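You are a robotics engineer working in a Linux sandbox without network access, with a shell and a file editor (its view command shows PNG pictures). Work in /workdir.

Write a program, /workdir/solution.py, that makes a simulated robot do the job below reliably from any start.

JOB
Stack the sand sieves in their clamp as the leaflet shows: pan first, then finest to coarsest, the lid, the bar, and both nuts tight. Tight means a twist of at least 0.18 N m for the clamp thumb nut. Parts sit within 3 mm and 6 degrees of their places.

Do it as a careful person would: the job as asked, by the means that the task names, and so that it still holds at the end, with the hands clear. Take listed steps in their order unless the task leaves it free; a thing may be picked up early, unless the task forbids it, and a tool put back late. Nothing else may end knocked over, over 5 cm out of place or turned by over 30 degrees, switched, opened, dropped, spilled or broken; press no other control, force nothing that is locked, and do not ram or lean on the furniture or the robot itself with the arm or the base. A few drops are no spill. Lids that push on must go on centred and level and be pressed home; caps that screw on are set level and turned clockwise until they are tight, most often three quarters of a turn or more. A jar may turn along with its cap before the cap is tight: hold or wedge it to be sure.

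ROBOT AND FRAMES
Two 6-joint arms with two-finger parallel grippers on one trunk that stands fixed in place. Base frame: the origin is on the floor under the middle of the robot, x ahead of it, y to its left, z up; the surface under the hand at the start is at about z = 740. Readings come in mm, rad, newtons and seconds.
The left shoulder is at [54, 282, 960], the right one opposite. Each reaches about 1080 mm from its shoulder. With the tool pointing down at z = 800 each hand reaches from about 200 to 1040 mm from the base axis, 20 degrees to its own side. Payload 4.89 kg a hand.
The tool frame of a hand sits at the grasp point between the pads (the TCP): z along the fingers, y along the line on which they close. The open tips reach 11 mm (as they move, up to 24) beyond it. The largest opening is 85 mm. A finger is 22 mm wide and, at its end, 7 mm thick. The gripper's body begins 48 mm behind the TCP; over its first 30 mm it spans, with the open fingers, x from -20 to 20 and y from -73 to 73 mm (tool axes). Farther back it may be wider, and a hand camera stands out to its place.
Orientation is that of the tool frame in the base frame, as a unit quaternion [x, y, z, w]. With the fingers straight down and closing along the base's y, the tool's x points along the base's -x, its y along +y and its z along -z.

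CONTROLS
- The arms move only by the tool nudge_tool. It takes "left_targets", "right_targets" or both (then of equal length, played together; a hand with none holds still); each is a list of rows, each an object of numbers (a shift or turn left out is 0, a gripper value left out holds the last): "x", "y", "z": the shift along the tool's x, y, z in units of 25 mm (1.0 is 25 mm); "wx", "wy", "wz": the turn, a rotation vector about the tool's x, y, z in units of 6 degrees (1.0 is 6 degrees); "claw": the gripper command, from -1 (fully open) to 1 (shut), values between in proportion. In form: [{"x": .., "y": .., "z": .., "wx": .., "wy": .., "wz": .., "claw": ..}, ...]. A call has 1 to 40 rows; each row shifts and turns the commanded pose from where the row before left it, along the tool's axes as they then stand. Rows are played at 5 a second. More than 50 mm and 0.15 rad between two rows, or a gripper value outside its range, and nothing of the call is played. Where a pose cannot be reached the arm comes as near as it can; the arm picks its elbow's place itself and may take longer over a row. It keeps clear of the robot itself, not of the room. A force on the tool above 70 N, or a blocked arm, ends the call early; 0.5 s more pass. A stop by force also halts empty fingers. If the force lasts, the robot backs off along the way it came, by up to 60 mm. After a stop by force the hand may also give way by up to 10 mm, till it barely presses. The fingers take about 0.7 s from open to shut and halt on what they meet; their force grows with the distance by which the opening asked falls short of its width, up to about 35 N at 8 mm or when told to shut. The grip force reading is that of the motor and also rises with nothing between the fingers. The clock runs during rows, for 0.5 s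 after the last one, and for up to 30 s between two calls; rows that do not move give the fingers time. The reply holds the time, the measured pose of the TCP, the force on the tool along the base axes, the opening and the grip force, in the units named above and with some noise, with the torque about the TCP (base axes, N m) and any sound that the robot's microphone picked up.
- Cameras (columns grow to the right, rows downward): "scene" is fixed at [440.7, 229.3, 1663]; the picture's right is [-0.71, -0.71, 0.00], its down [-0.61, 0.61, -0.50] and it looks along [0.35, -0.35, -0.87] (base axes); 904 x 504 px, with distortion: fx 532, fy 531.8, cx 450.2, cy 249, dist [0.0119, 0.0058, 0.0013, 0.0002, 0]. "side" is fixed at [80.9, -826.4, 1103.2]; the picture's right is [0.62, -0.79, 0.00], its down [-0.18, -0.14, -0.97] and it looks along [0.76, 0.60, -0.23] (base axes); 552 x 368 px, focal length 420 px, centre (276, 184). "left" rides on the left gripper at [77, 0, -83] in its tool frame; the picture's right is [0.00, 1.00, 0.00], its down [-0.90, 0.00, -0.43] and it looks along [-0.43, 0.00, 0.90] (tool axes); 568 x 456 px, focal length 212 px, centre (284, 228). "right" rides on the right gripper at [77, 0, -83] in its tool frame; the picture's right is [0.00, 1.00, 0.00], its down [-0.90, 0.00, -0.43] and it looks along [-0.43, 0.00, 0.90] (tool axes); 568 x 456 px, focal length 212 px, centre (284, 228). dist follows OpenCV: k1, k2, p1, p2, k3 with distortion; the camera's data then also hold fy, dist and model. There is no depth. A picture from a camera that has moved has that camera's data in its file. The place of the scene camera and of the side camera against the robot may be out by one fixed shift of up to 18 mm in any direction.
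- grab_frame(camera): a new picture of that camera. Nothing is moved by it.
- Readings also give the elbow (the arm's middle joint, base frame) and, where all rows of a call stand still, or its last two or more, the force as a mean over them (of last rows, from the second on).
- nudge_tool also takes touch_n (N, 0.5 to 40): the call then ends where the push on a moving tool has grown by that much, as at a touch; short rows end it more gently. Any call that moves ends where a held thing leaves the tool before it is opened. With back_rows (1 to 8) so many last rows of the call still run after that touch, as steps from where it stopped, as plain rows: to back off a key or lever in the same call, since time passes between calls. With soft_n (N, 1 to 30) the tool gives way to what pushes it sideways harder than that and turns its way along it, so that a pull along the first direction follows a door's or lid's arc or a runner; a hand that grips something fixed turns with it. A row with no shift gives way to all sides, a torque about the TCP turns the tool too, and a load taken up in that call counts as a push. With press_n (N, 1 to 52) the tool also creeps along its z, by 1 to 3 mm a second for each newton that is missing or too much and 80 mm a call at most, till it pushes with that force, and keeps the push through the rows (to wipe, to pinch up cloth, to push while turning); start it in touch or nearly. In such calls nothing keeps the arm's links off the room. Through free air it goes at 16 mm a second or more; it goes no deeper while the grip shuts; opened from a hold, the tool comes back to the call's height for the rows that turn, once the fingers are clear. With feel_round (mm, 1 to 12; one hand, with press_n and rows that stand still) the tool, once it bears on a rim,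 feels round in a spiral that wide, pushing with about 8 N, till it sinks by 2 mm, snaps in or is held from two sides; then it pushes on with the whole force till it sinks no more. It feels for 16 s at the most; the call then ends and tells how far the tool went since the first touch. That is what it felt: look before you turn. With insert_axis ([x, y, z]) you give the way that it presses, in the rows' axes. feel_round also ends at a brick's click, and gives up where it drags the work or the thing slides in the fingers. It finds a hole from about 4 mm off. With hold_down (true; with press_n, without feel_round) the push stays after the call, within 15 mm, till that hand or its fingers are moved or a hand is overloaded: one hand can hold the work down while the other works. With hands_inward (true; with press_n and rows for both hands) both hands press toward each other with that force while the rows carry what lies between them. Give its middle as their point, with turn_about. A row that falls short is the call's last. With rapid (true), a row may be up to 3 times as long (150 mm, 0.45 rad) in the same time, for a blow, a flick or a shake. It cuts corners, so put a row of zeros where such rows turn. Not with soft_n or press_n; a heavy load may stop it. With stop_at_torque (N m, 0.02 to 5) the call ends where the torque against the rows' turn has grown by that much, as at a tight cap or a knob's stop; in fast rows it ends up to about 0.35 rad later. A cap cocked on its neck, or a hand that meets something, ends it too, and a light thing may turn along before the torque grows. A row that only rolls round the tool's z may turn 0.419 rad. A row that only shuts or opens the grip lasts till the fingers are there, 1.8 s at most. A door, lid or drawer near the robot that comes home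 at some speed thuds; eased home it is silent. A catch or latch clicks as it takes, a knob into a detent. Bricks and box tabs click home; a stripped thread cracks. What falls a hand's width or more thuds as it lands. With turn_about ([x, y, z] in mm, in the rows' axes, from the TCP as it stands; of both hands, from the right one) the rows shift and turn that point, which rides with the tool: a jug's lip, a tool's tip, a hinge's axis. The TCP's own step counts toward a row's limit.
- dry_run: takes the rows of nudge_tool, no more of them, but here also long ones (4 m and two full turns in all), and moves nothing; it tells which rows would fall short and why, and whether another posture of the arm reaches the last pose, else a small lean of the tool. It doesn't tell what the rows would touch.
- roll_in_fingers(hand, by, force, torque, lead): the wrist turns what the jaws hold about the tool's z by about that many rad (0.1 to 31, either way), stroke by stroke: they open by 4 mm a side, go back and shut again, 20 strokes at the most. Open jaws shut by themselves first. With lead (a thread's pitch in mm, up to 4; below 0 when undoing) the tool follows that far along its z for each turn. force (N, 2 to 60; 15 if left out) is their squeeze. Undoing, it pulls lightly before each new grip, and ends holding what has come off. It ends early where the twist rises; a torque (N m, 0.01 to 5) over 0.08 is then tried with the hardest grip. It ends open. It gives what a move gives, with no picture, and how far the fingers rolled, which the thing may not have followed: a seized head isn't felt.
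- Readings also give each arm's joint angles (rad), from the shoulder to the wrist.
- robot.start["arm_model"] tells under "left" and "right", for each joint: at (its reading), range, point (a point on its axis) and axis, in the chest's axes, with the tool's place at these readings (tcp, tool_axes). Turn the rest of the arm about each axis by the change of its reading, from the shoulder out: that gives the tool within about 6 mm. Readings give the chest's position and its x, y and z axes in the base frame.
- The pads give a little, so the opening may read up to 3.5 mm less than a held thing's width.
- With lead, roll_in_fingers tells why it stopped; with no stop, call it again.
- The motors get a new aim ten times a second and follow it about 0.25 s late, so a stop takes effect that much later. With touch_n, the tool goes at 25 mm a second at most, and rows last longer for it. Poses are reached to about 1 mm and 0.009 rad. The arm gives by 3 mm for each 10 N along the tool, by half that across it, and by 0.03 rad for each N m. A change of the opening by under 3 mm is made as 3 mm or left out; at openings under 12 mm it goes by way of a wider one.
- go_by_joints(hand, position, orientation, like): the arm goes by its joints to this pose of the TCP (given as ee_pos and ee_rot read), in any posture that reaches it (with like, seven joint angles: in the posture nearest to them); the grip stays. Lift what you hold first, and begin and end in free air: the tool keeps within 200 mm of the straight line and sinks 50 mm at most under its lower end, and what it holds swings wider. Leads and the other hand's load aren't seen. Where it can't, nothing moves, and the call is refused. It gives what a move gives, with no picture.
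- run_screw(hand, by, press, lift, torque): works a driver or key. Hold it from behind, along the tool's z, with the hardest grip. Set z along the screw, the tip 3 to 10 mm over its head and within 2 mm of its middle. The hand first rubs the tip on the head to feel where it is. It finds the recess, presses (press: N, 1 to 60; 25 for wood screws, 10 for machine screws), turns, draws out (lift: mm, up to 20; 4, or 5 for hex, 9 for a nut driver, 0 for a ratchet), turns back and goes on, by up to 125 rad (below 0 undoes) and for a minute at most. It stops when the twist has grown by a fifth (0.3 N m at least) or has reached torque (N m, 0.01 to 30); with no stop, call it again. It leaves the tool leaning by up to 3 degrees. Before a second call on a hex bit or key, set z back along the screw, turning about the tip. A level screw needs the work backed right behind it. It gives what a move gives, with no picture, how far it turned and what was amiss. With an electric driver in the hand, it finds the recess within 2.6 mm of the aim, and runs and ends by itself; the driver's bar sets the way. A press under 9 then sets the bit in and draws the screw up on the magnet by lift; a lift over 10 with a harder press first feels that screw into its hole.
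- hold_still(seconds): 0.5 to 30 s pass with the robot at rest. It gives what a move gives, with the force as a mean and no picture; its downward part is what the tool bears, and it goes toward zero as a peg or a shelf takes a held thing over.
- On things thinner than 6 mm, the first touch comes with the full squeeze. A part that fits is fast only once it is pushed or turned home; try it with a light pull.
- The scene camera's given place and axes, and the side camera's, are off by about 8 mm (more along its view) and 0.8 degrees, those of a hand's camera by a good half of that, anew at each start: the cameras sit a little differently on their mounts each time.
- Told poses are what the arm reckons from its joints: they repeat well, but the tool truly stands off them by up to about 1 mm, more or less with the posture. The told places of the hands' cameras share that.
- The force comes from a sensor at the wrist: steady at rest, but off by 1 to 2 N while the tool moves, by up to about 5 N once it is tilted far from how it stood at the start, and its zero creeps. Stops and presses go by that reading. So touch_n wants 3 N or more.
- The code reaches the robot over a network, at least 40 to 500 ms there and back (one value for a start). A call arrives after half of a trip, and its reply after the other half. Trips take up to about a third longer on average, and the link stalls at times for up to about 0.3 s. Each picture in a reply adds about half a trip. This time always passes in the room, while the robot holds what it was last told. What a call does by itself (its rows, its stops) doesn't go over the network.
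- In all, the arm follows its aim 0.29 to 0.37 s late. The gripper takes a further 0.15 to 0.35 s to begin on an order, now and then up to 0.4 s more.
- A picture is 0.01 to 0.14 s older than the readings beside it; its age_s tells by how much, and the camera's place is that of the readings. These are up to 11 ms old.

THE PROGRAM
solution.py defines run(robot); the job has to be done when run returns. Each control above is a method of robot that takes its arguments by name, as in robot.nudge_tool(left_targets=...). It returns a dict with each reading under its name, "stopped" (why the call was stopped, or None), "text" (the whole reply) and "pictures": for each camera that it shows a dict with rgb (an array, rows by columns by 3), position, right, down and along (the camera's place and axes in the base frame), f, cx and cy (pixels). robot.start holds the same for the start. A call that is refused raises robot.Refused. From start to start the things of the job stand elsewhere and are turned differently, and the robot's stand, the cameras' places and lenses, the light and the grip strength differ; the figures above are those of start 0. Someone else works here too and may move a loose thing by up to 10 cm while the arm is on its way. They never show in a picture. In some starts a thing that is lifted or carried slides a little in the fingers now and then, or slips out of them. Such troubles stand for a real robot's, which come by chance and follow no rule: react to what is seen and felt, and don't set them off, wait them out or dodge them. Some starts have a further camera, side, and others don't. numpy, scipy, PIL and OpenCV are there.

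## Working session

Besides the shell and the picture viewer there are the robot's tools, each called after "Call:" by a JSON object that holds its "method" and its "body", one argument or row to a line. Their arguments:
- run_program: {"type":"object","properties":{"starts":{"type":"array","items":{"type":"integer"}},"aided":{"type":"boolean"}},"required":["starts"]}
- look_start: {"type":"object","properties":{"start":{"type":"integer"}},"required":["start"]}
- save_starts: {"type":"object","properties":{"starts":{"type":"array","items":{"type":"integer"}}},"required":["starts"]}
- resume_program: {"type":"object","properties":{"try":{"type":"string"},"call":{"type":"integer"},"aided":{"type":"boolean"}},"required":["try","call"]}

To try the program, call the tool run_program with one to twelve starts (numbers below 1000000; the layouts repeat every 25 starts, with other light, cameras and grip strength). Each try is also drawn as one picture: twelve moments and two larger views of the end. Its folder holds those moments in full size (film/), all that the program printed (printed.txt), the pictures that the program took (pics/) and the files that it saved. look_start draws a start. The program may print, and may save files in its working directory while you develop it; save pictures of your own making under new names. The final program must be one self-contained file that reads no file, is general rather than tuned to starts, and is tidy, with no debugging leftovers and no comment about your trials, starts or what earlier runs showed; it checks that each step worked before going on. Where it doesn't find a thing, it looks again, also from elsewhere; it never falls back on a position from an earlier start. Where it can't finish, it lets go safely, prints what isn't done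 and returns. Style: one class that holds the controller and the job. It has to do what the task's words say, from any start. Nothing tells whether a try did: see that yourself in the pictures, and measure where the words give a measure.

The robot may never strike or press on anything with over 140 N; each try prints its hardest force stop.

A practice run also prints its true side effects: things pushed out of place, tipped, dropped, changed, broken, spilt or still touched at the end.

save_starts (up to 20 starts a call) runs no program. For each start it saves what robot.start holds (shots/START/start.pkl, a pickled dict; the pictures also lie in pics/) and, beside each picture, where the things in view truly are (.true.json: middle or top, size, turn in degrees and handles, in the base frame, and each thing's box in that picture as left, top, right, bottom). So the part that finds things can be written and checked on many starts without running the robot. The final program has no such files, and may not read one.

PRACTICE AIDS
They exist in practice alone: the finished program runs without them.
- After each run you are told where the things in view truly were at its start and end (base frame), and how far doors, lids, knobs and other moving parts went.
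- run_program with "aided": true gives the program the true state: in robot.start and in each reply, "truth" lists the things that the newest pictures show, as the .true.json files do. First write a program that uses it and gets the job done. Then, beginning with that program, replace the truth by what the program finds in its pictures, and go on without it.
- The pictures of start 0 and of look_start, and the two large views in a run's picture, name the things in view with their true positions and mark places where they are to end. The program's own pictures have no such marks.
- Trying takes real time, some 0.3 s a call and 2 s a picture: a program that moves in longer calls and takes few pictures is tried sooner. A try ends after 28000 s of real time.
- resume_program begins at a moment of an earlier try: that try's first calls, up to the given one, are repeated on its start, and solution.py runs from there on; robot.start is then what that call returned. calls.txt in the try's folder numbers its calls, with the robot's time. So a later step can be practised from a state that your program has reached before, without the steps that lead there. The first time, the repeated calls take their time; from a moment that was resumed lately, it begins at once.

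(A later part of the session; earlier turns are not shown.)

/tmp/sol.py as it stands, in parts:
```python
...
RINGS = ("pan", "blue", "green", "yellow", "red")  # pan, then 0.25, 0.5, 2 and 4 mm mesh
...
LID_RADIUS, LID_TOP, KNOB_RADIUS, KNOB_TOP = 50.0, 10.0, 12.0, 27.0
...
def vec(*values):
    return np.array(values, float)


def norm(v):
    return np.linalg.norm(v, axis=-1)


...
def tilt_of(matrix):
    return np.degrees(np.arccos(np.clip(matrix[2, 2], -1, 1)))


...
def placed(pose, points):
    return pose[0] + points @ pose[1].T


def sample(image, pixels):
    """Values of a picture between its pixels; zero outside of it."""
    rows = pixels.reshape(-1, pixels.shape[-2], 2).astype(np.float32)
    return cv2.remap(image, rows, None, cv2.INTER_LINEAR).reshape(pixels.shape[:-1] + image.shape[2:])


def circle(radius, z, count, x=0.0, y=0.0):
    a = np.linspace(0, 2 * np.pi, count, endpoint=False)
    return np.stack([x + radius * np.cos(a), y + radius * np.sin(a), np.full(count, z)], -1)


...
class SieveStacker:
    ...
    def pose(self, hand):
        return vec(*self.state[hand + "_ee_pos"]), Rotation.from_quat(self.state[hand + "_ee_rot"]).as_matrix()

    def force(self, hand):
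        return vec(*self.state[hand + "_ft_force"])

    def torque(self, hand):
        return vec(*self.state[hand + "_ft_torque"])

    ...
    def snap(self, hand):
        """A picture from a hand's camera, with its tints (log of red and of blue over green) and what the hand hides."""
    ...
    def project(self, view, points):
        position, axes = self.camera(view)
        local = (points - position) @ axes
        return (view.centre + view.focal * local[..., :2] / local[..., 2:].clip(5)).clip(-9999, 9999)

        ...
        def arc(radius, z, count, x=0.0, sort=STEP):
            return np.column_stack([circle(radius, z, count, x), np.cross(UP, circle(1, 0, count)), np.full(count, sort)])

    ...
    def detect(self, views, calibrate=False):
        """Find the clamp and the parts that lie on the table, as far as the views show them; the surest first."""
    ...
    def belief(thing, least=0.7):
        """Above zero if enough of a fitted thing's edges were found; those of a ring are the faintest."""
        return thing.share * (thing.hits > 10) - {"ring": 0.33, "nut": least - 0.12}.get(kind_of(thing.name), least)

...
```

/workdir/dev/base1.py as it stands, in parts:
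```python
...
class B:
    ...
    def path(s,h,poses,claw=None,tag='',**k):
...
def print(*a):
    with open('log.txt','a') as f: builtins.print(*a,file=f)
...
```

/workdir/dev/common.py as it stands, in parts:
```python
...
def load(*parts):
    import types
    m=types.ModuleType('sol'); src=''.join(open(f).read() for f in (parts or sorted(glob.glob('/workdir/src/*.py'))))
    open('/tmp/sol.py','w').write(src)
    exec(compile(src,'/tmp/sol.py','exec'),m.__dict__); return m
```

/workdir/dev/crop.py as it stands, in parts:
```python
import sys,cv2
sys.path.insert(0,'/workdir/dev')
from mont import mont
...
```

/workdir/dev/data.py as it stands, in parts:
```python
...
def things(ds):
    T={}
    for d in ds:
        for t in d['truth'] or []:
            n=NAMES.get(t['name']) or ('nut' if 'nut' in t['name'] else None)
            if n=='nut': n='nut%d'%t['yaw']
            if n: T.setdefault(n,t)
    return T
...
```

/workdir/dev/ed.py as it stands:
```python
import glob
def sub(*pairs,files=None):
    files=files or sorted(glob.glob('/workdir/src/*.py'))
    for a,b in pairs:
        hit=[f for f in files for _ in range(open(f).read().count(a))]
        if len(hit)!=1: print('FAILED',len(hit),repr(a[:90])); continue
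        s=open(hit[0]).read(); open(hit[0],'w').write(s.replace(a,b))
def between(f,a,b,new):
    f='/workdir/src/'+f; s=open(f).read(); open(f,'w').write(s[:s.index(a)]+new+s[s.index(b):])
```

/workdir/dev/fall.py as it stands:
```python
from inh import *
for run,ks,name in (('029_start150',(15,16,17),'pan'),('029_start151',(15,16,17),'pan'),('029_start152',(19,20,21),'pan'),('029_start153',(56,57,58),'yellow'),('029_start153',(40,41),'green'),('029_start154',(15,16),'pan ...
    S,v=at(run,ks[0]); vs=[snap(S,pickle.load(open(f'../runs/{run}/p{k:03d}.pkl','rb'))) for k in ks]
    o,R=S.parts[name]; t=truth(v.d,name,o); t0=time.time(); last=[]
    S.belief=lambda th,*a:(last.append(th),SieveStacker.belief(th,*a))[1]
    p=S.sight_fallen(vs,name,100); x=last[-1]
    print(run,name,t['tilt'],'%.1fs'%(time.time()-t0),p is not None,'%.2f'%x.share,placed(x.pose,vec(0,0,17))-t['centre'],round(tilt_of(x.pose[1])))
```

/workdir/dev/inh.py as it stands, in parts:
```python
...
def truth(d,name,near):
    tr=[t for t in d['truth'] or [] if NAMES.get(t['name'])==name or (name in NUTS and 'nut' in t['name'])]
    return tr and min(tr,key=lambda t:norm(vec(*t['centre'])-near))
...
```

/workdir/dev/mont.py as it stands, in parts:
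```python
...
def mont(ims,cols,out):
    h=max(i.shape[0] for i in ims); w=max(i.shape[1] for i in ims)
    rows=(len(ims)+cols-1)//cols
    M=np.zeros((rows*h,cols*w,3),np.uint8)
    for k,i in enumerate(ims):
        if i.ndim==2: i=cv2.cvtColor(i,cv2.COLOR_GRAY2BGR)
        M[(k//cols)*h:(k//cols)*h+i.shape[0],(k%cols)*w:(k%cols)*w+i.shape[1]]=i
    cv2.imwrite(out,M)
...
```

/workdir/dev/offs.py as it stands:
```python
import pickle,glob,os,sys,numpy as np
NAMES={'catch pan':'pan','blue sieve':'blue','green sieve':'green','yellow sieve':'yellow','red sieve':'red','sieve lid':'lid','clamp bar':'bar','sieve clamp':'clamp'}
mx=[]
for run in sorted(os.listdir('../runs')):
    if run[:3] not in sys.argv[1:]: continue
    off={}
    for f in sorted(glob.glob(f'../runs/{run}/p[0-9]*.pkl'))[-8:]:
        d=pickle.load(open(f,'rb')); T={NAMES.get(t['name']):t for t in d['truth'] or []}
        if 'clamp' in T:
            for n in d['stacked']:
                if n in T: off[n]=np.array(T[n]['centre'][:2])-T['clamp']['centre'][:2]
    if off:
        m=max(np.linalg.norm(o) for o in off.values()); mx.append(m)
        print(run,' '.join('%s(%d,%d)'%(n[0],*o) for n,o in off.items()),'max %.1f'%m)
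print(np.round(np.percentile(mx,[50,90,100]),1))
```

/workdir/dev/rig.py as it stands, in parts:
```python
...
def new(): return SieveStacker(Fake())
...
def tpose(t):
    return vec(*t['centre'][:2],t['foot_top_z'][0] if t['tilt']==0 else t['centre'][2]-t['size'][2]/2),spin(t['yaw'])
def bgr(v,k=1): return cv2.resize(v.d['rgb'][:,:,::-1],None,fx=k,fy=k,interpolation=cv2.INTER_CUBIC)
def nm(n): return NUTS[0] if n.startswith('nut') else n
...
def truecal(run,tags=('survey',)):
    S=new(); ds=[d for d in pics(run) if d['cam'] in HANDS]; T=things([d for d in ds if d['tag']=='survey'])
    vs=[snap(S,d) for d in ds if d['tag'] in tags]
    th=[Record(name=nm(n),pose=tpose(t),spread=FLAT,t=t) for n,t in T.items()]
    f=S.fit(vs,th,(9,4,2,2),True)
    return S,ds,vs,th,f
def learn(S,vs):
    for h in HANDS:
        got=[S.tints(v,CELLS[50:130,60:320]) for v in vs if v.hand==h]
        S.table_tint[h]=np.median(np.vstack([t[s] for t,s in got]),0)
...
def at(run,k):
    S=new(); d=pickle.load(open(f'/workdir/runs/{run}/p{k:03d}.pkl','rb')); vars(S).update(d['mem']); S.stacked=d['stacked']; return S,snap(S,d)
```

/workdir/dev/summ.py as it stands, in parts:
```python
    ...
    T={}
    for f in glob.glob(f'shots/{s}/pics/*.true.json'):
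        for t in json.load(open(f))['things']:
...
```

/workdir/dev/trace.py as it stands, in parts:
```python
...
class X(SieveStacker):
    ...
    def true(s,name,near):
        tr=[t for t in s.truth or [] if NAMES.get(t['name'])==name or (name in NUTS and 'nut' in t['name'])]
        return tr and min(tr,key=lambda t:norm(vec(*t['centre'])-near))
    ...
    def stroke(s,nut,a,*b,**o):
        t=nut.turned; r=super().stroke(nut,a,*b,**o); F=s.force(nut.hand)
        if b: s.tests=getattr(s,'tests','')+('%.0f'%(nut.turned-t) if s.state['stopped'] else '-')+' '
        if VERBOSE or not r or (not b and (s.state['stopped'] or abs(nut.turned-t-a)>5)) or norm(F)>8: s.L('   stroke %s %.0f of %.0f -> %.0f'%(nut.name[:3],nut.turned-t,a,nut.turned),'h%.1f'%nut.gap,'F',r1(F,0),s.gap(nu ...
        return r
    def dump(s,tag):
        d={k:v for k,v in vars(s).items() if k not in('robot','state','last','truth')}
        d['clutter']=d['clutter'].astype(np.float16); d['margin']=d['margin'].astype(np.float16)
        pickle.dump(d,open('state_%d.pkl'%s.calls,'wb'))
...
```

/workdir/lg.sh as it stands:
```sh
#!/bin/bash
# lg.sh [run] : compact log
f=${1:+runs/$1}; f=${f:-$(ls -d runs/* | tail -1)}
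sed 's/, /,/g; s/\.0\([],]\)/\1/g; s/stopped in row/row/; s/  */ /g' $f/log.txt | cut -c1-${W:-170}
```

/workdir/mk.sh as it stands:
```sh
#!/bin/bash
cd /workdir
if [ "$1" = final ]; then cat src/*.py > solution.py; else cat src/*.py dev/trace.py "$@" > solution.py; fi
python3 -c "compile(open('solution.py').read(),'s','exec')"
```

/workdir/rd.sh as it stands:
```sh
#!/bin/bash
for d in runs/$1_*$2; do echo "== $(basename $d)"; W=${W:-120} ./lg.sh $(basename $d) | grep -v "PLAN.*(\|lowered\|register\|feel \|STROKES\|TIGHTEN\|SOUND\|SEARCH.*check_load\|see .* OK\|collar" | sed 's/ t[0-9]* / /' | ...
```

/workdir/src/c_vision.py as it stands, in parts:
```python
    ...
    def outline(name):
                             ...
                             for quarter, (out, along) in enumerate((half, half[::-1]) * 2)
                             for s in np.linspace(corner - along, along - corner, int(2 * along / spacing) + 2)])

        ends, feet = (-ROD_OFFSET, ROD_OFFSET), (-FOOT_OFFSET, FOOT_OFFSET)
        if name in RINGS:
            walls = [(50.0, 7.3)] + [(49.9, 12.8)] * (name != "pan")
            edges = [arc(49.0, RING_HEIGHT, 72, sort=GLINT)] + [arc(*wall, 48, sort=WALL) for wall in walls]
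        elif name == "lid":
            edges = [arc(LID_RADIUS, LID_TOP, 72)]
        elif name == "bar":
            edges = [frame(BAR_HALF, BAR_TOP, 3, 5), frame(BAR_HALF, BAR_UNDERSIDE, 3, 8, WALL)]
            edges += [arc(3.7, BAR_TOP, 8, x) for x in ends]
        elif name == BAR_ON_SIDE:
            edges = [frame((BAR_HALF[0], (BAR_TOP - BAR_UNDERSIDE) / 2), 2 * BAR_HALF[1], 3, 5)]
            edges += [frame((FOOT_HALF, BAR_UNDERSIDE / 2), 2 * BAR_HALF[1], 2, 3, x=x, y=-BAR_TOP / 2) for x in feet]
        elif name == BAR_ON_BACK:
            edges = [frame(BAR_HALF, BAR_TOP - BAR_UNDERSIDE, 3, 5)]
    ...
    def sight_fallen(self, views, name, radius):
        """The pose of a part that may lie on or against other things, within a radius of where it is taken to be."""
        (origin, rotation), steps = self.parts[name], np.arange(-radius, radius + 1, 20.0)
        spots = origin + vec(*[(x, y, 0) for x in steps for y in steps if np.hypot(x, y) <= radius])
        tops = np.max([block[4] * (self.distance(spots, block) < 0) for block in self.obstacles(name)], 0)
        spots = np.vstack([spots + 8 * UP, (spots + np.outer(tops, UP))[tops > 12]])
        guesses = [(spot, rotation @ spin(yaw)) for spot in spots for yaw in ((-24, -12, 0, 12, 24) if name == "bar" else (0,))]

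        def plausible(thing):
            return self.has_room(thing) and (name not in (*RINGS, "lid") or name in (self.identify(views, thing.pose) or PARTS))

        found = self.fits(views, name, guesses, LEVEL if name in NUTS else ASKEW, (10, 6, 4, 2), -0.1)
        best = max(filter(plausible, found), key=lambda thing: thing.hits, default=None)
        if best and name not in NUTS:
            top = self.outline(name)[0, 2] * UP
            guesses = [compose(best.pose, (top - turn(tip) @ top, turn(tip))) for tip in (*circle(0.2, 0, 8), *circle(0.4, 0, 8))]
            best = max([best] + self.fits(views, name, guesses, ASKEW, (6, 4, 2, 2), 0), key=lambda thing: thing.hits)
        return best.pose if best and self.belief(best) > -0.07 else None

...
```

View /workdir/pics/m.png

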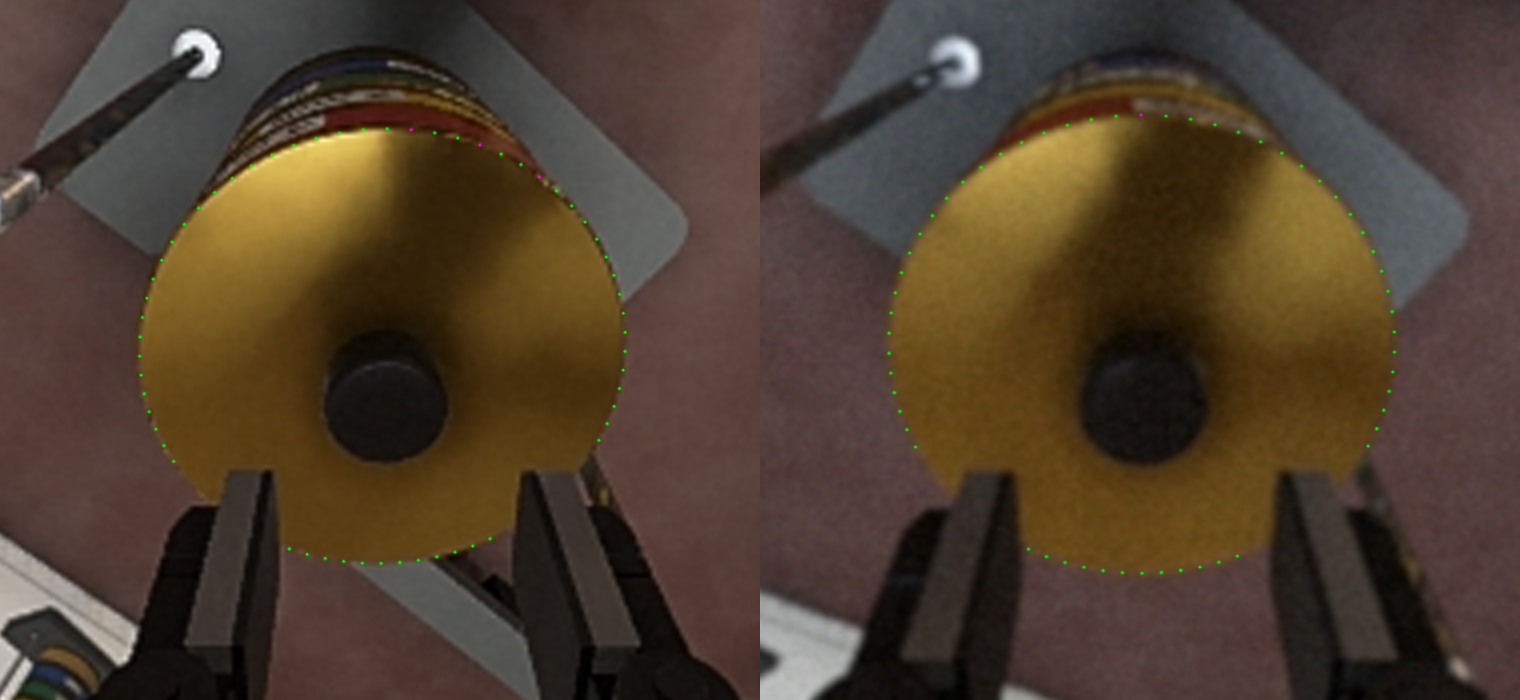

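```bash
cd /workdir && cat > /tmp/e2.py <<'E'
import sys; sys.path.insert(0,'/workdir/dev')
from ed import *
sub(('arc(LID_RADIUS, LID_TOP, 72)','arc(LID_RADIUS - 0.4, LID_TOP, 72)'),
('''        return best.pose if best and self.belief(best) > -0.07 else None''','''        return best.pose if best and self.belief(best) > -0.07 and tilt_of(best.pose[1]) < 45 else None'''))
E
python3 /tmp/e2.py; cd dev; python3 fall.py; sed -i 's/Record(name=nm(n),pose/Record(name=nm(n),shape=nm(n),pose/' rig.py; sed -i 's/g=g\[:2\]/g=g[:3]/' det2.py; python3 det2.py 026 028 034 2>&1 | cut -c1-160 | tail -28; cd ..; ./mk.sh
```

```text
029_start150 pan 0 4.3s True 0.52 [-0.82 -0.5   0.78] 2
029_start151 pan 0 3.4s True 0.48 [0.18 0.65 0.78] 0
029_start152 pan 0 3.8s True 0.34 [-0.44 -0.75  0.66] 3
029_start153 yellow 21 3.4s True 0.76 [-0.18  0.06 -0.34] 20
029_start153 green 0 1.3s True 0.89 [ 0.36 -0.11  0.38] 2
029_start154 pan 15 2.3s True 0.67 [ 0.92 -0.72 -0.55] 15
029_start155 pan 7 2.3s True 0.70 [ 0.68  0.65 -0.95] 6
029_start155 blue 14 3.5s True 0.75 [ 1.14  0.49 -0.9 ] 15
FALSE 026_start113 1 first nut [746.65 -42.54 740.  ] 0.78
Traceback (most recent call last):
  File "/workdir/dev/det2.py", line 24, in <module>
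    p=tpose(x)[0]; print('MISS',run,n,S.identify(vs,p),S.likeness(vs,'ring')[0][norm(CELLS-p)<15].max())
                                      ~~~~~~~~~~^^^^^^
  File "/tmp/sol.py", line 712, in identify
    eye = placed(inverse(pose), self.camera(view)[0])
                 ~~~~~~~^^^^^^
  File "/tmp/sol.py", line 120, in inverse
    return -a[1].T @ a[0], a[1].T
           ~~~~~~~~^~~~~~
TypeError: unsupported operand type(s) for @: 'numpy.float64' and 'numpy.float64'
```

Call:
{"method": "run_program", "body": {
  "starts": [300,301,302,303,304,305,306,307,308,309,310,311],
  "aided": true
}}

```text
start 300: the program ran to its end; ended at 1162 s after 509 calls; force stops 0; side effects: none; picture: runs/038_start300/film.png
truly, at the start (base frame, mm): sieve clamp middle [865.0, -200.0, 841.0], turned -90.0 degrees; catch pan middle [722.0, -262.0, 757.0], turned 5.0 degrees; blue sieve middle [883.0, -27.0, 757.0], turned 89.0 degrees; green sieve middle [898.0, -658.0, 757.0], turned 59.0 degrees; yellow sieve middle [757.0, 136.0, 757.0], turned -60.0 degrees; red sieve middle [985.0, -386.0, 757.0], turned 164.0 degrees; sieve lid middle [719.0, -80.0, 753.0], turned 82.0 degrees; clamp bar middle [977.0, -62.0, 757.0], turned 85.0 degrees; clamp thumb nut middle [915.0, 125.0, 747.0], turned -102.0 degrees; clamp thumb nut middle [884.0, -390.0, 747.0], turned 132.0 degrees
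truly, at the end (base frame, mm): sieve clamp middle [865.0, -200.0, 841.0], turned -90.0 degrees; catch pan middle [864.0, -201.0, 769.0], turned 95.0 degrees; blue sieve middle [864.0, -200.0, 796.0], turned 119.0 degrees; green sieve middle [864.0, -200.0, 823.0], turned 165.0 degrees; yellow sieve middle [865.0, -200.0, 850.0], turned -40.0 degrees; red sieve middle [864.0, -200.0, 877.0], turned 174.0 degrees; sieve lid middle [865.0, -199.0, 900.0], turned 108.0 degrees; clamp bar middle [865.0, -200.0, 914.0], turned -90.0 degrees; clamp thumb nut middle [865.0, -126.0, 938.0], turned 152.0 degrees; clamp thumb nut middle [865.0, -274.0, 938.0], turned -45.0 degrees
The sieves are stacked, and both nuts held against a twist of 0.22 N m.

start 301: the program ran to its end; ended at 1058 s after 496 calls; force stops 0; side effects: none; picture: runs/038_start301/film.png
truly, at the start (base frame, mm): sieve clamp middle [863.0, -125.0, 841.0], turned 23.0 degrees; catch pan middle [662.0, -342.0, 757.0], turned -72.0 degrees; blue sieve middle [836.0, 312.0, 757.0], turned -176.0 degrees; green sieve middle [753.0, -526.0, 757.0], turned -38.0 degrees; yellow sieve middle [659.0, 103.0, 757.0], turned -45.0 degrees; red sieve middle [925.0, -328.0, 757.0], turned 124.0 degrees; sieve lid middle [916.0, 167.0, 753.0], turned 14.0 degrees; clamp bar middle [808.0, 85.0, 757.0], turned -95.0 degrees; clamp thumb nut middle [623.0, 244.0, 747.0], turned 79.0 degrees; clamp thumb nut middle [763.0, -273.0, 747.0], turned 58.0 degrees
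truly, at the end (base frame, mm): sieve clamp middle [862.0, -124.0, 841.0], turned 23.0 degrees; catch pan middle [862.0, -124.0, 769.0], turned -63.0 degrees; blue sieve middle [861.0, -124.0, 796.0], turned 151.0 degrees; green sieve middle [862.0, -124.0, 823.0], turned -12.0 degrees; yellow sieve middle [861.0, -124.0, 850.0], turned -48.0 degrees; red sieve middle [861.0, -125.0, 877.0], turned 124.0 degrees; sieve lid middle [862.0, -125.0, 900.0], turned 30.0 degrees; clamp bar middle [862.0, -124.0, 914.0], turned -157.0 degrees; clamp thumb nut middle [794.0, -153.0, 938.0], turned 4.0 degrees; clamp thumb nut middle [931.0, -96.0, 938.0], turned -11.0 degrees
The sieves are stacked, and both nuts held against a twist of 0.22 N m.

start 302: the program ran to its end; ended at 1062 s after 498 calls; force stops 0; side effects: none; picture: runs/038_start302/film.png
truly, at the start (base frame, mm): sieve clamp middle [855.0, -223.0, 841.0], turned 0.0 degrees; catch pan middle [758.0, -610.0, 757.0], turned -46.0 degrees; blue sieve middle [913.0, 197.0, 757.0], turned -162.0 degrees; green sieve middle [785.0, -406.0, 757.0], turned -178.0 degrees; yellow sieve middle [908.0, -16.0, 757.0], turned 88.0 degrees; red sieve middle [966.0, -666.0, 757.0], turned -166.0 degrees; sieve lid middle [756.0, -5.0, 753.0], turned 124.0 degrees; clamp bar middle [672.0, -364.0, 757.0], turned 97.0 degrees; clamp thumb nut middle [801.0, 233.0, 747.0], turned 3.0 degrees; clamp thumb nut middle [890.0, -522.0, 747.0], turned -17.0 degrees
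truly, at the end (base frame, mm): sieve clamp middle [855.0, -223.0, 841.0], turned 0.0 degrees; catch pan middle [856.0, -223.0, 769.0], turned -30.0 degrees; blue sieve middle [856.0, -223.0, 796.0], turned 154.0 degrees; green sieve middle [855.0, -223.0, 823.0], turned -178.0 degrees; yellow sieve middle [854.0, -224.0, 850.0], turned 148.0 degrees; red sieve middle [854.0, -224.0, 877.0], turned -137.0 degrees; sieve lid middle [854.0, -223.0, 900.0], turned 109.0 degrees; clamp bar middle [855.0, -223.0, 914.0], turned -180.0 degrees; clamp thumb nut middle [929.0, -223.0, 938.0], turned -99.0 degrees; clamp thumb nut middle [781.0, -223.0, 938.0], turned -47.0 degrees
The sieves are stacked, and both nuts held against a twist of 0.22 N m.

start 303: the program ran to its end; ended at 972 s after 446 calls; force stops 0; side effects: none; picture: runs/038_start303/film.png
truly, at the start (base frame, mm): sieve clamp middle [765.0, -236.0, 841.0], turned -98.0 degrees; catch pan middle [692.0, -456.0, 757.0], turned -74.0 degrees; blue sieve middle [832.0, -29.0, 757.0], turned -63.0 degrees; green sieve middle [717.0, -627.0, 757.0], turned 14.0 degrees; yellow sieve middle [694.0, 244.0, 757.0], turned -85.0 degrees; red sieve middle [872.0, -564.0, 757.0], turned -135.0 degrees; sieve lid middle [678.0, 52.0, 753.0], turned -77.0 degrees; clamp bar middle [637.0, -185.0, 757.0], turned 101.0 degrees; clamp thumb nut middle [819.0, 100.0, 747.0], turned -1.0 degrees; clamp thumb nut middle [921.0, -398.0, 747.0], turned 60.0 degrees
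truly, at the end (base frame, mm): sieve clamp middle [765.0, -236.0, 841.0], turned -98.0 degrees; catch pan middle [765.0, -235.0, 769.0], turned 23.0 degrees; blue sieve middle [765.0, -235.0, 796.0], turned -55.0 degrees; green sieve middle [766.0, -236.0, 823.0], turned 130.0 degrees; yellow sieve middle [765.0, -236.0, 850.0], turned -6.0 degrees; red sieve middle [765.0, -236.0, 877.0], turned -79.0 degrees; sieve lid middle [765.0, -236.0, 900.0], turned -77.0 degrees; clamp bar middle [765.0, -236.0, 914.0], turned -98.0 degrees; clamp thumb nut middle [775.0, -162.0, 938.0], turned -55.0 degrees; clamp thumb nut middle [754.0, -309.0, 938.0], turned -6.0 degrees
The sieves are stacked, and both nuts held against a twist of 0.22 N m.

start 304: the program ran to its end; ended at 908 s after 479 calls; force stops 0; side effects: none; picture: runs/038_start304/film.png
truly, at the start (base frame, mm): sieve clamp middle [884.0, -267.0, 841.0], turned 102.0 degrees; catch pan middle [692.0, -505.0, 757.0], turned 91.0 degrees; blue sieve middle [819.0, -14.0, 757.0], turned -165.0 degrees; green sieve middle [743.0, -680.0, 757.0], turned -92.0 degrees; yellow sieve middle [731.0, 192.0, 757.0], turned -36.0 degrees; red sieve middle [901.0, -465.0, 757.0], turned 118.0 degrees; sieve lid middle [663.0, -85.0, 753.0], turned 160.0 degrees; clamp bar middle [693.0, -284.0, 757.0], turned -70.0 degrees; clamp thumb nut middle [885.0, 110.0, 747.0], turned -129.0 degrees; clamp thumb nut middle [963.0, -585.0, 747.0], turned 157.0 degrees
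truly, at the end (base frame, mm): sieve clamp middle [884.0, -267.0, 841.0], turned 102.0 degrees; catch pan middle [883.0, -267.0, 769.0], turned -153.0 degrees; blue sieve middle [883.0, -266.0, 796.0], turned -80.0 degrees; green sieve middle [883.0, -267.0, 823.0], turned -141.0 degrees; yellow sieve middle [883.0, -267.0, 850.0], turned -105.0 degrees; red sieve middle [883.0, -267.0, 877.0], turned 103.0 degrees; sieve lid middle [882.0, -267.0, 900.0], turned 115.0 degrees; clamp bar middle [883.0, -267.0, 914.0], turned -79.0 degrees; clamp thumb nut middle [869.0, -194.0, 938.0], turned 134.0 degrees; clamp thumb nut middle [898.0, -339.0, 938.0], turned 75.0 degrees
The sieves are stacked, and both nuts held against a twist of 0.22 N m.

start 305: the program ran to its end; ended at 1127 s after 508 calls; force stops 0; side effects: none; picture: runs/038_start305/film.png
truly, at the start (base frame, mm): sieve clamp middle [856.0, -112.0, 841.0], turned 80.0 degrees; catch pan middle [782.0, -339.0, 757.0], turned -104.0 degrees; blue sieve middle [709.0, 246.0, 757.0], turned 137.0 degrees; green sieve middle [784.0, -593.0, 757.0], turned 102.0 degrees; yellow sieve middle [934.0, 248.0, 757.0], turned -48.0 degrees; red sieve middle [975.0, -337.0, 757.0], turned -16.0 degrees; sieve lid middle [751.0, 86.0, 753.0], turned -69.0 degrees; clamp bar middle [665.0, -137.0, 757.0], turned 104.0 degrees; clamp thumb nut middle [623.0, 4.0, 747.0], turned 146.0 degrees; clamp thumb nut middle [674.0, -358.0, 747.0], turned -85.0 degrees
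truly, at the end (base frame, mm): sieve clamp middle [856.0, -111.0, 841.0], turned 80.0 degrees; catch pan middle [855.0, -111.0, 769.0], turned -23.0 degrees; blue sieve middle [855.0, -111.0, 796.0], turned 148.0 degrees; green sieve middle [855.0, -110.0, 823.0], turned -160.0 degrees; yellow sieve middle [854.0, -110.0, 850.0], turned -108.0 degrees; red sieve middle [855.0, -110.0, 877.0], turned -37.0 degrees; sieve lid middle [855.0, -111.0, 900.0], turned -69.0 degrees; clamp bar middle [855.0, -110.0, 914.0], turned 80.0 degrees; clamp thumb nut middle [869.0, -38.0, 938.0], turned 52.0 degrees; clamp thumb nut middle [842.0, -184.0, 938.0], turned -132.0 degrees
The sieves are stacked, and both nuts held against a twist of 0.22 N m.

start 306: the program ran to its end; ended at 924 s after 489 calls; force stops 0; side effects: none; picture: runs/038_start306/film.png
truly, at the start (base frame, mm): sieve clamp middle [888.0, -162.0, 841.0], turned 131.0 degrees; catch pan middle [744.0, -404.0, 757.0], turned 80.0 degrees; blue sieve middle [898.0, 67.0, 757.0], turned -56.0 degrees; green sieve middle [735.0, -586.0, 757.0], turned 112.0 degrees; yellow sieve middle [713.0, 95.0, 757.0], turned 99.0 degrees; red sieve middle [911.0, -369.0, 757.0], turned -145.0 degrees; sieve lid middle [1063.0, 209.0, 753.0], turned 31.0 degrees; clamp bar middle [696.0, -182.0, 757.0], turned -110.0 degrees; clamp thumb nut middle [768.0, -7.0, 747.0], turned 169.0 degrees; clamp thumb nut middle [842.0, -554.0, 747.0], turned 31.0 degrees
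truly, at the end (base frame, mm): sieve clamp middle [888.0, -162.0, 841.0], turned 131.0 degrees; catch pan middle [888.0, -162.0, 769.0], turned 45.0 degrees; blue sieve middle [888.0, -162.0, 796.0], turned -37.0 degrees; green sieve middle [887.0, -163.0, 823.0], turned 91.0 degrees; yellow sieve middle [886.0, -162.0, 850.0], turned 28.0 degrees; red sieve middle [888.0, -163.0, 877.0], turned -151.0 degrees; sieve lid middle [888.0, -162.0, 900.0], turned 1.0 degrees; clamp bar middle [887.0, -162.0, 914.0], turned 131.0 degrees; clamp thumb nut middle [840.0, -106.0, 938.0], turned 138.0 degrees; clamp thumb nut middle [936.0, -218.0, 938.0], turned -5.0 degrees
The sieves are stacked, and both nuts held against a twist of 0.22 N m.

start 307: the program ran to its end; ended at 1085 s after 489 calls; force stops 0; side effects: none; picture: runs/038_start307/film.png
truly, at the start (base frame, mm): sieve clamp middle [887.0, -148.0, 841.0], turned 2.0 degrees; catch pan middle [721.0, -322.0, 757.0], turned 99.0 degrees; blue sieve middle [999.0, 85.0, 757.0], turned -83.0 degrees; green sieve middle [745.0, -529.0, 757.0], turned -157.0 degrees; yellow sieve middle [838.0, 250.0, 757.0], turned 122.0 degrees; red sieve middle [941.0, -329.0, 757.0], turned -94.0 degrees; sieve lid middle [752.0, 8.0, 753.0], turned 87.0 degrees; clamp bar middle [697.0, -154.0, 757.0], turned -122.0 degrees; clamp thumb nut middle [874.0, 18.0, 747.0], turned -159.0 degrees; clamp thumb nut middle [895.0, -585.0, 747.0], turned 130.0 degrees
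truly, at the end (base frame, mm): sieve clamp middle [887.0, -149.0, 841.0], turned 2.0 degrees; catch pan middle [888.0, -148.0, 769.0], turned 108.0 degrees; blue sieve middle [887.0, -149.0, 796.0], turned -110.0 degrees; green sieve middle [887.0, -149.0, 823.0], turned -119.0 degrees; yellow sieve middle [887.0, -149.0, 850.0], turned 23.0 degrees; red sieve middle [887.0, -149.0, 877.0], turned -99.0 degrees; sieve lid middle [886.0, -149.0, 900.0], turned 82.0 degrees; clamp bar middle [887.0, -149.0, 914.0], turned -178.0 degrees; clamp thumb nut middle [961.0, -146.0, 938.0], turned 124.0 degrees; clamp thumb nut middle [813.0, -151.0, 938.0], turned 70.0 degrees
The sieves are stacked, and both nuts held against a twist of 0.22 N m.

start 308: the program ran to its end; ended at 916 s after 462 calls; force stops 0; side effects: none; picture: runs/038_start308/film.png
truly, at the start (base frame, mm): sieve clamp middle [834.0, -194.0, 841.0], turned -83.0 degrees; catch pan middle [677.0, -392.0, 757.0], turned 90.0 degrees; blue sieve middle [867.0, 157.0, 757.0], turned 101.0 degrees; green sieve middle [705.0, -597.0, 757.0], turned -91.0 degrees; yellow sieve middle [708.0, 211.0, 757.0], turned 44.0 degrees; red sieve middle [882.0, -439.0, 757.0], turned -100.0 degrees; sieve lid middle [680.0, 61.0, 753.0], turned 86.0 degrees; clamp bar middle [717.0, -166.0, 757.0], turned 94.0 degrees; clamp thumb nut middle [802.0, 7.0, 747.0], turned 145.0 degrees; clamp thumb nut middle [828.0, -344.0, 747.0], turned 8.0 degrees
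truly, at the end (base frame, mm): sieve clamp middle [834.0, -194.0, 841.0], turned -84.0 degrees; catch pan middle [834.0, -193.0, 769.0], turned 24.0 degrees; blue sieve middle [834.0, -193.0, 796.0], turned 100.0 degrees; green sieve middle [834.0, -194.0, 823.0], turned -142.0 degrees; yellow sieve middle [833.0, -194.0, 850.0], turned -52.0 degrees; red sieve middle [833.0, -194.0, 877.0], turned -126.0 degrees; sieve lid middle [833.0, -193.0, 900.0], turned 26.0 degrees; clamp bar middle [834.0, -194.0, 914.0], turned -84.0 degrees; clamp thumb nut middle [826.0, -120.0, 938.0], turned 45.0 degrees; clamp thumb nut middle [842.0, -267.0, 938.0], turned 12.0 degrees
The sieves are stacked, and both nuts held against a twist of 0.22 N m.

start 309: the program ran to its end; ended at 922 s after 467 calls; force stops 0; side effects: none; picture: runs/038_start309/film.png
truly, at the start (base frame, mm): sieve clamp middle [889.0, -196.0, 841.0], turned -106.0 degrees; catch pan middle [728.0, -489.0, 757.0], turned -30.0 degrees; blue sieve middle [891.0, 55.0, 757.0], turned -69.0 degrees; green sieve middle [912.0, -597.0, 757.0], turned 86.0 degrees; yellow sieve middle [655.0, 149.0, 757.0], turned 8.0 degrees; red sieve middle [902.0, -405.0, 757.0], turned 32.0 degrees; sieve lid middle [654.0, -1.0, 753.0], turned -94.0 degrees; clamp bar middle [696.0, -172.0, 757.0], turned 143.0 degrees; clamp thumb nut middle [758.0, 74.0, 747.0], turned 65.0 degrees; clamp thumb nut middle [709.0, -322.0, 747.0], turned 91.0 degrees
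truly, at the end (base frame, mm): sieve clamp middle [889.0, -196.0, 841.0], turned -106.0 degrees; catch pan middle [889.0, -195.0, 769.0], turned 55.0 degrees; blue sieve middle [889.0, -195.0, 796.0], turned -85.0 degrees; green sieve middle [889.0, -195.0, 823.0], turned 167.0 degrees; yellow sieve middle [888.0, -195.0, 850.0], turned 36.0 degrees; red sieve middle [889.0, -195.0, 877.0], turned 71.0 degrees; sieve lid middle [889.0, -196.0, 900.0], turned -94.0 degrees; clamp bar middle [888.0, -195.0, 914.0], turned -106.0 degrees; clamp thumb nut middle [910.0, -124.0, 938.0], turned -41.0 degrees; clamp thumb nut middle [868.0, -267.0, 938.0], turned 46.0 degrees
The sieves are stacked, and both nuts held against a twist of 0.22 N m.

start 310: the program ran to its end; ended at 1005 s after 499 calls; force stops 0; side effects: none; picture: runs/038_start310/film.png
truly, at the start (base frame, mm): sieve clamp middle [921.0, -237.0, 841.0], turned -87.0 degrees; catch pan middle [758.0, -430.0, 757.0], turned 134.0 degrees; blue sieve middle [947.0, 30.0, 757.0], turned -120.0 degrees; green sieve middle [853.0, -632.0, 757.0], turned -28.0 degrees; yellow sieve middle [751.0, 186.0, 757.0], turned -158.0 degrees; red sieve middle [965.0, -436.0, 757.0], turned -18.0 degrees; sieve lid middle [773.0, -26.0, 753.0], turned 62.0 degrees; clamp bar middle [767.0, -242.0, 757.0], turned -53.0 degrees; clamp thumb nut middle [948.0, 181.0, 747.0], turned -170.0 degrees; clamp thumb nut middle [964.0, -543.0, 747.0], turned -126.0 degrees
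truly, at the end (base frame, mm): sieve clamp middle [922.0, -237.0, 841.0], turned -87.0 degrees; catch pan middle [921.0, -237.0, 769.0], turned -120.0 degrees; blue sieve middle [922.0, -237.0, 796.0], turned -111.0 degrees; green sieve middle [922.0, -237.0, 823.0], turned 77.0 degrees; yellow sieve middle [922.0, -237.0, 850.0], turned 137.0 degrees; red sieve middle [923.0, -237.0, 877.0], turned -38.0 degrees; sieve lid middle [922.0, -236.0, 900.0], turned 98.0 degrees; clamp bar middle [922.0, -238.0, 914.0], turned 93.0 degrees; clamp thumb nut middle [926.0, -311.0, 938.0], turned 55.0 degrees; clamp thumb nut middle [917.0, -163.0, 938.0], turned -146.0 degrees
The sieves are stacked, and both nuts held against a twist of 0.22 N m.

start 311: the program ran to its end; ended at 979 s after 456 calls; force stops 0; side effects: none; picture: runs/038_start311/film.png
truly, at the start (base frame, mm): sieve clamp middle [841.0, -167.0, 841.0], turned -87.0 degrees; catch pan middle [688.0, -431.0, 757.0], turned 72.0 degrees; blue sieve middle [802.0, 37.0, 757.0], turned 4.0 degrees; green sieve middle [776.0, -621.0, 757.0], turned 4.0 degrees; yellow sieve middle [740.0, 265.0, 757.0], turned -80.0 degrees; red sieve middle [857.0, -435.0, 757.0], turned 48.0 degrees; sieve lid middle [674.0, 94.0, 753.0], turned 83.0 degrees; clamp bar middle [683.0, -139.0, 757.0], turned -68.0 degrees; clamp thumb nut middle [911.0, 47.0, 747.0], turned -161.0 degrees; clamp thumb nut middle [930.0, -560.0, 747.0], turned -102.0 degrees
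truly, at the end (base frame, mm): sieve clamp middle [841.0, -167.0, 841.0], turned -87.0 degrees; catch pan middle [842.0, -168.0, 769.0], turned 179.0 degrees; blue sieve middle [842.0, -169.0, 796.0], turned 63.0 degrees; green sieve middle [841.0, -168.0, 823.0], turned 110.0 degrees; yellow sieve middle [841.0, -168.0, 850.0], turned -84.0 degrees; red sieve middle [840.0, -168.0, 877.0], turned 99.0 degrees; sieve lid middle [841.0, -168.0, 900.0], turned 93.0 degrees; clamp bar middle [842.0, -168.0, 914.0], turned 93.0 degrees; clamp thumb nut middle [838.0, -93.0, 938.0], turned 159.0 degrees; clamp thumb nut middle [845.0, -241.0, 938.0], turned -157.0 degrees
The sieves are stacked, and both nuts held against a twist of 0.22 N m.
```

```bash
cd /workdir && H=7 ./rd.sh 038 | cut -c1-125; cd dev; python3 offs.py 038 | tail -13 | cut -c10-
```

```text
== 038_start300
[509 p92] END 9 - - 22 - 24 0 1 1 1250s
== 038_start301
[61 p20] see sight_part blue NO q0.06 n5 d [-7.4,-7.9,0] [0,0,0] at [829.4,305,740] tilt 0.0 true [924,301,757] 0 -
[62 p20] SEARCH blue take gap 24.1
[68 p23] found [924,300,740] err [0,-1,-0] tilt 0/0
[496 p87] END 9 - - 7 16 7 1 1166s
== 038_start302
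[75 p21] held take blue d [-4,0.1,1.1] 1 err [1,0,1] tilt 1/1
[498 p84] END 9 - - 14 -0 15 2 1117s
== 038_start303
[31 p13] see sight_part pan NO q0.01 n0 d [-0.3,1.8,0] [-0,-0,-0] at [691.6,-454.4,740] tilt 0.0 true [749,-496,757]
[32 p13] SEARCH pan take gap 24.4
[38 p16] found [749,-496,740] err [-0,0,-0] tilt 0/0
[446 p87] END 9 - - 1 15 1 1 1041s
== 038_start304
[479 p82] END 9 - - 1 1 1 2 1034s
== 038_start305
[442 p95] stroke sec 120 of 117 -> 1784 h1.2 F [-4,-10,2] 27.1 None
[447 p96] stroke sec 120 of 116 -> 1904 h1.0 F [-7,-12,2] 27.1 None
[452 p97] stroke sec 115 of 112 -> 2019 h0.7 F [-5,-10,-1] 27.1 None
[459 p98] stroke sec 113 of 110 -> 2132 h0.2 F [-4,-9,-0] 27.1 None
[478 p100] stroke sec 116 of 110 -> 2278 h-0.3 F [-4,-13,1] 27.6 None
[495 p102] stroke sec 115 of 110 -> 2393 h-0.2 F [2,-10,-0] 27.1 None
[508 p103] END 9 - - 1 1 1 7 1195s
== 038_start306
[147 p38] held nest yellow d [0.4,0.3,5.7] 2 err [1,0,-1] tilt 2/2
[386 p78] stroke sec 120 of 119 -> 717 h6.0 F [-4,-7,-2] 27.3 None
[489 p84] END 9 - - 1 4 1 9 1067s
== 038_start307
[96 p27] see sight_part green NO q0.03 n2 d [-4.7,-4.9,0] [-0,0,-0] at [741,-533.3,740] tilt 0.0 true [824,-540,757
[97 p27] SEARCH green take gap 23.9
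[103 p30] found [824,-541,740] err [0,-1,0] tilt 0/0
[475 p85] stroke fir 117 of 110 -> 2291 h-0.0 F [-10,-11,3] 27.5 None
[489 p86] END 9 - 30 2 1 1 1134s
== 038_start308
[70 p23] found [863,159,740] err [-1,-0,0] tilt 0/0
[462 p87] END 9 - - 9 0 10 3 999s
== 038_start309
[361 p76] stroke sec 121 of 119 -> 718 h5.9 F [-4,-8,-1] 28.0 None
[467 p82] END 9 - - 17 1 1 1 1047s
== 038_start310
[229 p59] held nest bar d [3.8,0.1,-0.1] 2 err [-1,3,-0] tilt 0/0
[499 p86] END 9 - - 10 0 10 2 1087s
== 038_start311
[456 p82] END 9 - - 1 11 1 16 1031s
300 p(-1,-1) b(-1,0) g(-1,0) y(0,0) r(-1,0) l(0,1) b(0,0) max 1.4
301 p(0,0) b(-1,0) g(0,0) y(0,0) r(-1,-1) l(0,-1) b(0,0) max 1.4
302 p(1,0) b(1,0) g(0,0) y(-1,-1) r(-1,-1) l(-1,0) b(0,0) max 1.4
303 p(0,1) b(0,1) g(1,0) y(0,0) r(0,0) l(0,0) b(0,0) max 1.0
304 p(-1,0) b(-1,1) g(-1,0) y(-1,0) r(-1,0) l(-2,0) b(-1,0) max 2.0
305 p(-1,0) b(-1,0) g(-1,1) y(-2,1) r(-1,1) l(-1,0) b(-1,1) max 2.2
306 p(0,0) b(0,0) g(-1,-1) y(-2,0) r(0,-1) l(0,0) b(-1,0) max 2.0
307 p(1,1) b(0,0) g(0,0) y(0,0) r(0,0) l(-1,0) b(0,0) max 1.4
308 p(0,1) b(0,1) g(0,0) y(-1,0) r(-1,0) l(-1,1) b(0,0) max 1.4
309 p(0,1) b(0,1) g(0,1) y(-1,1) r(0,1) l(0,0) b(-1,1) max 1.4
310 p(-1,0) b(0,0) g(0,0) y(0,0) r(1,-1) l(0,1) b(0,-1) max 1.4
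311 p(1,-1) b(1,-2) g(0,-1) y(0,-1) r(-1,-1) l(0,-1) b(1,-1) max 2.2
2.2]
```

```bash
cd /workdir/dev && cat > det3.py <<'E'
from inh import *
def one(run):
    ds=[pickle.load(open(f'../runs/{run}/p{k:03d}.pkl','rb')) for k in range(12)]
    S=new(); vs=[snap(S,d) for d in ds]; learn(S,vs); T=things(ds); th=S.detect(vs,True); out=[]; low={}
    for t in th:
        if not any(norm(t.pose[0]-tpose(x)[0])<7 and nm(n)==t.shape for n,x in T.items()): out.append(('FALSE',t.shape,t.pose[0][:2].round().tolist(),round(float(t.share),2)))
        else: low[t.name]=min(low.get(t.name,1),t.share)
    for n,x in T.items():
        if not any(norm(t.pose[0]-tpose(x)[0])<7 and nm(n)==t.name for t in th): out.append(('MISS',n,x['centre']))
    return run,out,low
if __name__=='__main__':
    R=Pool(4).map(one,[r for r in sorted(os.listdir('../runs')) if r[:3] in sys.argv[1:]])
    for r in R:
        if r[1]: print(r[:2])
    for n in R[0][2]: print(n,np.sort([r[2][n] for r in R if n in r[2]])[:4])
E
python3 det3.py 025 026 028 034 038; cat > t4.py <<'E'
from inh import *
ims=[]; done=set()
for run in sorted(os.listdir('../runs')):
    st=int(run.split('start')[1])%25
    if run[:3] not in('025','026','028') or st in done: continue
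    done.add(st); best=None
    for k in range(12):
        S,v=at(run,k); t=[t for t in v.d['truth'] if t['name']=='sieve leaflet']
        if not t: continue
        c=vec(*t[0]['centre']); p=S.project(v,c[None])[0]
        sc=sample(v.clear,S.project(v,c+circle(150,0,20)*(0.1,1,0))).mean()-norm(c-v.told[0])/2000
        if best is None or sc>best[0]: best=(sc,v,p)
    im=cv2.getRectSubPix(bgr(best[1]),(200,150),tuple(best[2]))[::-1,::-1]; im=cv2.resize(im,(360,270),interpolation=cv2.INTER_CUBIC); cv2.putText(im,str(st),(4,16),0,.55,(0,255,0),1); ims.append(im)
print(len(ims))
ims=[]
for st in range(20):
    f=f'../shots/{st}/pics'; 
    fs=glob.glob(f+'/*scene.true.json')
    import json
    t=[t for t in json.load(open(fs[0]))['things'] if t['name']=='sieve leaflet'][0]; b=[int(x) for x in t['box']]
    im=cv2.imread(fs[0].replace('.true.json','.png'))[max(0,b[1]):b[3],max(0,b[0]):b[2]]; im=cv2.resize(im,(380,300),interpolation=cv2.INTER_CUBIC); cv2.putText(im,str(st),(4,16),0,.55,(0,255,0),1); ims.append(im)
mont(ims,5,'/workdir/pics/m.png')
E
python3 t4.py
```

```text
('028_start118', [('MISS', 'lid', [623.0, -72.0, 753.0])])
pan [0.5  0.52 0.53 0.54]
red [0.57 0.66 0.7  0.7 ]
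green [0.67 0.72 0.74 0.75]
yellow [0.51 0.59 0.6  0.61]
blue [0.45 0.47 0.48 0.53]
first nut [0.85 0.85 0.86 0.9 ]
lid [0.93 0.95 0.95 0.95]
bar [0.91 0.92 0.93 0.93]
clamp [0.81 0.82 0.82 0.82]Traceback (most recent call last):
  File "/workdir/dev/t4.py", line 13, in <module>
    im=cv2.getRectSubPix(bgr(best[1]),(200,150),tuple(best[2]))[::-1,::-1]; im=cv2.resize(im,(360,270),interpolation=cv2.INTER_CUBIC); cv2.putText(im,str(st),(4,16),0,.55,(0,255,0),1); ims.append(im)
                             ~~~~^^^
TypeError: 'NoneType' object is not subscriptable
```

```bash
cd /workdir/dev && head -3 ../runs/028_start118/log.txt | cut -c1-250; cat > t4.py <<'E'
from inh import *
def one(run):
    best={}
    for f in sorted(glob.glob(f'../runs/{run}/p[0-9]*.pkl'))[12:]:
        S,v=at(run,int(f[-7:-4]))
        for n in RINGS[1:]:
            t=truth(v.d,n,0)
            if not t or t['tilt']>1: continue
            for a0 in (0,90,180,270):
                a,z=np.meshgrid(np.radians(a0+np.linspace(-30,30,150)),np.linspace(30,12,50)); P=placed(tpose(t),np.stack([50*np.cos(a),50*np.sin(a),z],-1)); px=S.project(v,P)
                if sample(v.clear,px).min()<1 or (v.told[0]-P[25,75])@(P[25,75]-vec(*t['centre']))<0: continue
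                im=sample(v.d['rgb'],px); white=(im.min(-1)>.7*im.max(-1)).mean()
                sc=min(norm(px[0,75]-px[-1,75]),norm(px[25,0]-px[25,-1])/3)*(.3<white<.8)
                if sc>best.get(n,(-1,))[0]: best[n]=(sc,im[:,:,::-1])
    return np.hstack([best[n][1] for n in RINGS[1:]])
if __name__=='__main__':
    runs={int(r.split('start')[1])%25:r for r in sorted(os.listdir('../runs')) if r[:3] in('025','026','028')}
    R=Pool(4).map(one,[runs[k] for k in sorted(runs)]); print(len(R))
    cv2.imwrite('/workdir/pics/m.png',np.hstack([np.vstack(R[:10]),np.zeros((500,20,3),np.uint8),np.vstack(R[10:])]))
E
python3 t4.py
```

```text
[26 t50 p11] register pan(677,-486)0.54 gre(698,-729)0.93 red(917,-576)0.83 blu(797,-93)0.82 fir(779,-604)0.98 fir(938,-200)0.98 bar(731,-298)0.98 yel(956,56)0.59 cla(888,-343)0.87
[52 t105 p23] register pan(677,-486)0.60 gre(698,-729)0.91 red(917,-576)0.86 blu(797,-93)0.83 yel(956,57)0.64 fir(938,-200)0.98 fir(779,-604)0.98 bar(731,-298)0.98 lid(623,-73)0.94 cla(888,-343)0.88
[52 t105 p23] PLAN pan ('right', 'lean', 0, -15, 0, False, 'cost 0.2') 0.6s
20
```

View /workdir/pics/m.png

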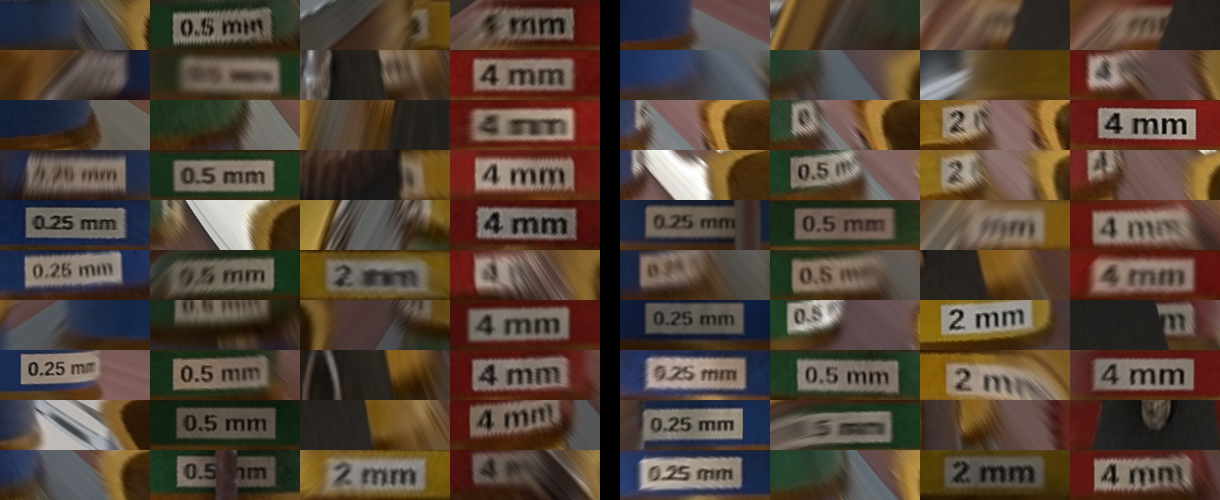

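```bash
cd /workdir && cat > /tmp/e2.py <<'E'
import sys; sys.path.insert(0,'/workdir/dev')
from ed import *
sub(("        if b: s.tests=getattr(s,'tests','')+('%.0f'%(nut.turned-t) if s.state['stopped'] else '-')+' '\n",
"""        tw=s.tw(nut)-nut.tw0
        if b: s.tests=getattr(s,'tests','')+('%.0f'%(nut.turned-t) if s.state['stopped'] else '-')+'(%.0f,%.0f,y%s) '%(100*s.twl,100*tw,nut.ty)
        s.twl=tw
"""),
("    def dump(s,tag)","""    def tw(s,nut): return (s.torque(nut.hand)+np.cross((s.pose(nut.hand)[0]-nut.origin)/1000,s.force(nut.hand)))[2]
    def reach_nut(s,nut):
        super().reach_nut(nut); nut.tw0=s.tw(nut); t=s.true(nut.name,nut.origin); nut.ty=t and int(t['yaw'])
    def dump(s,tag)"""),("norm(F)>8","norm(F)>14"),files=['/workdir/dev/trace.py'])
E
python3 /tmp/e2.py; ./mk.sh
```

```text
(no output)
```

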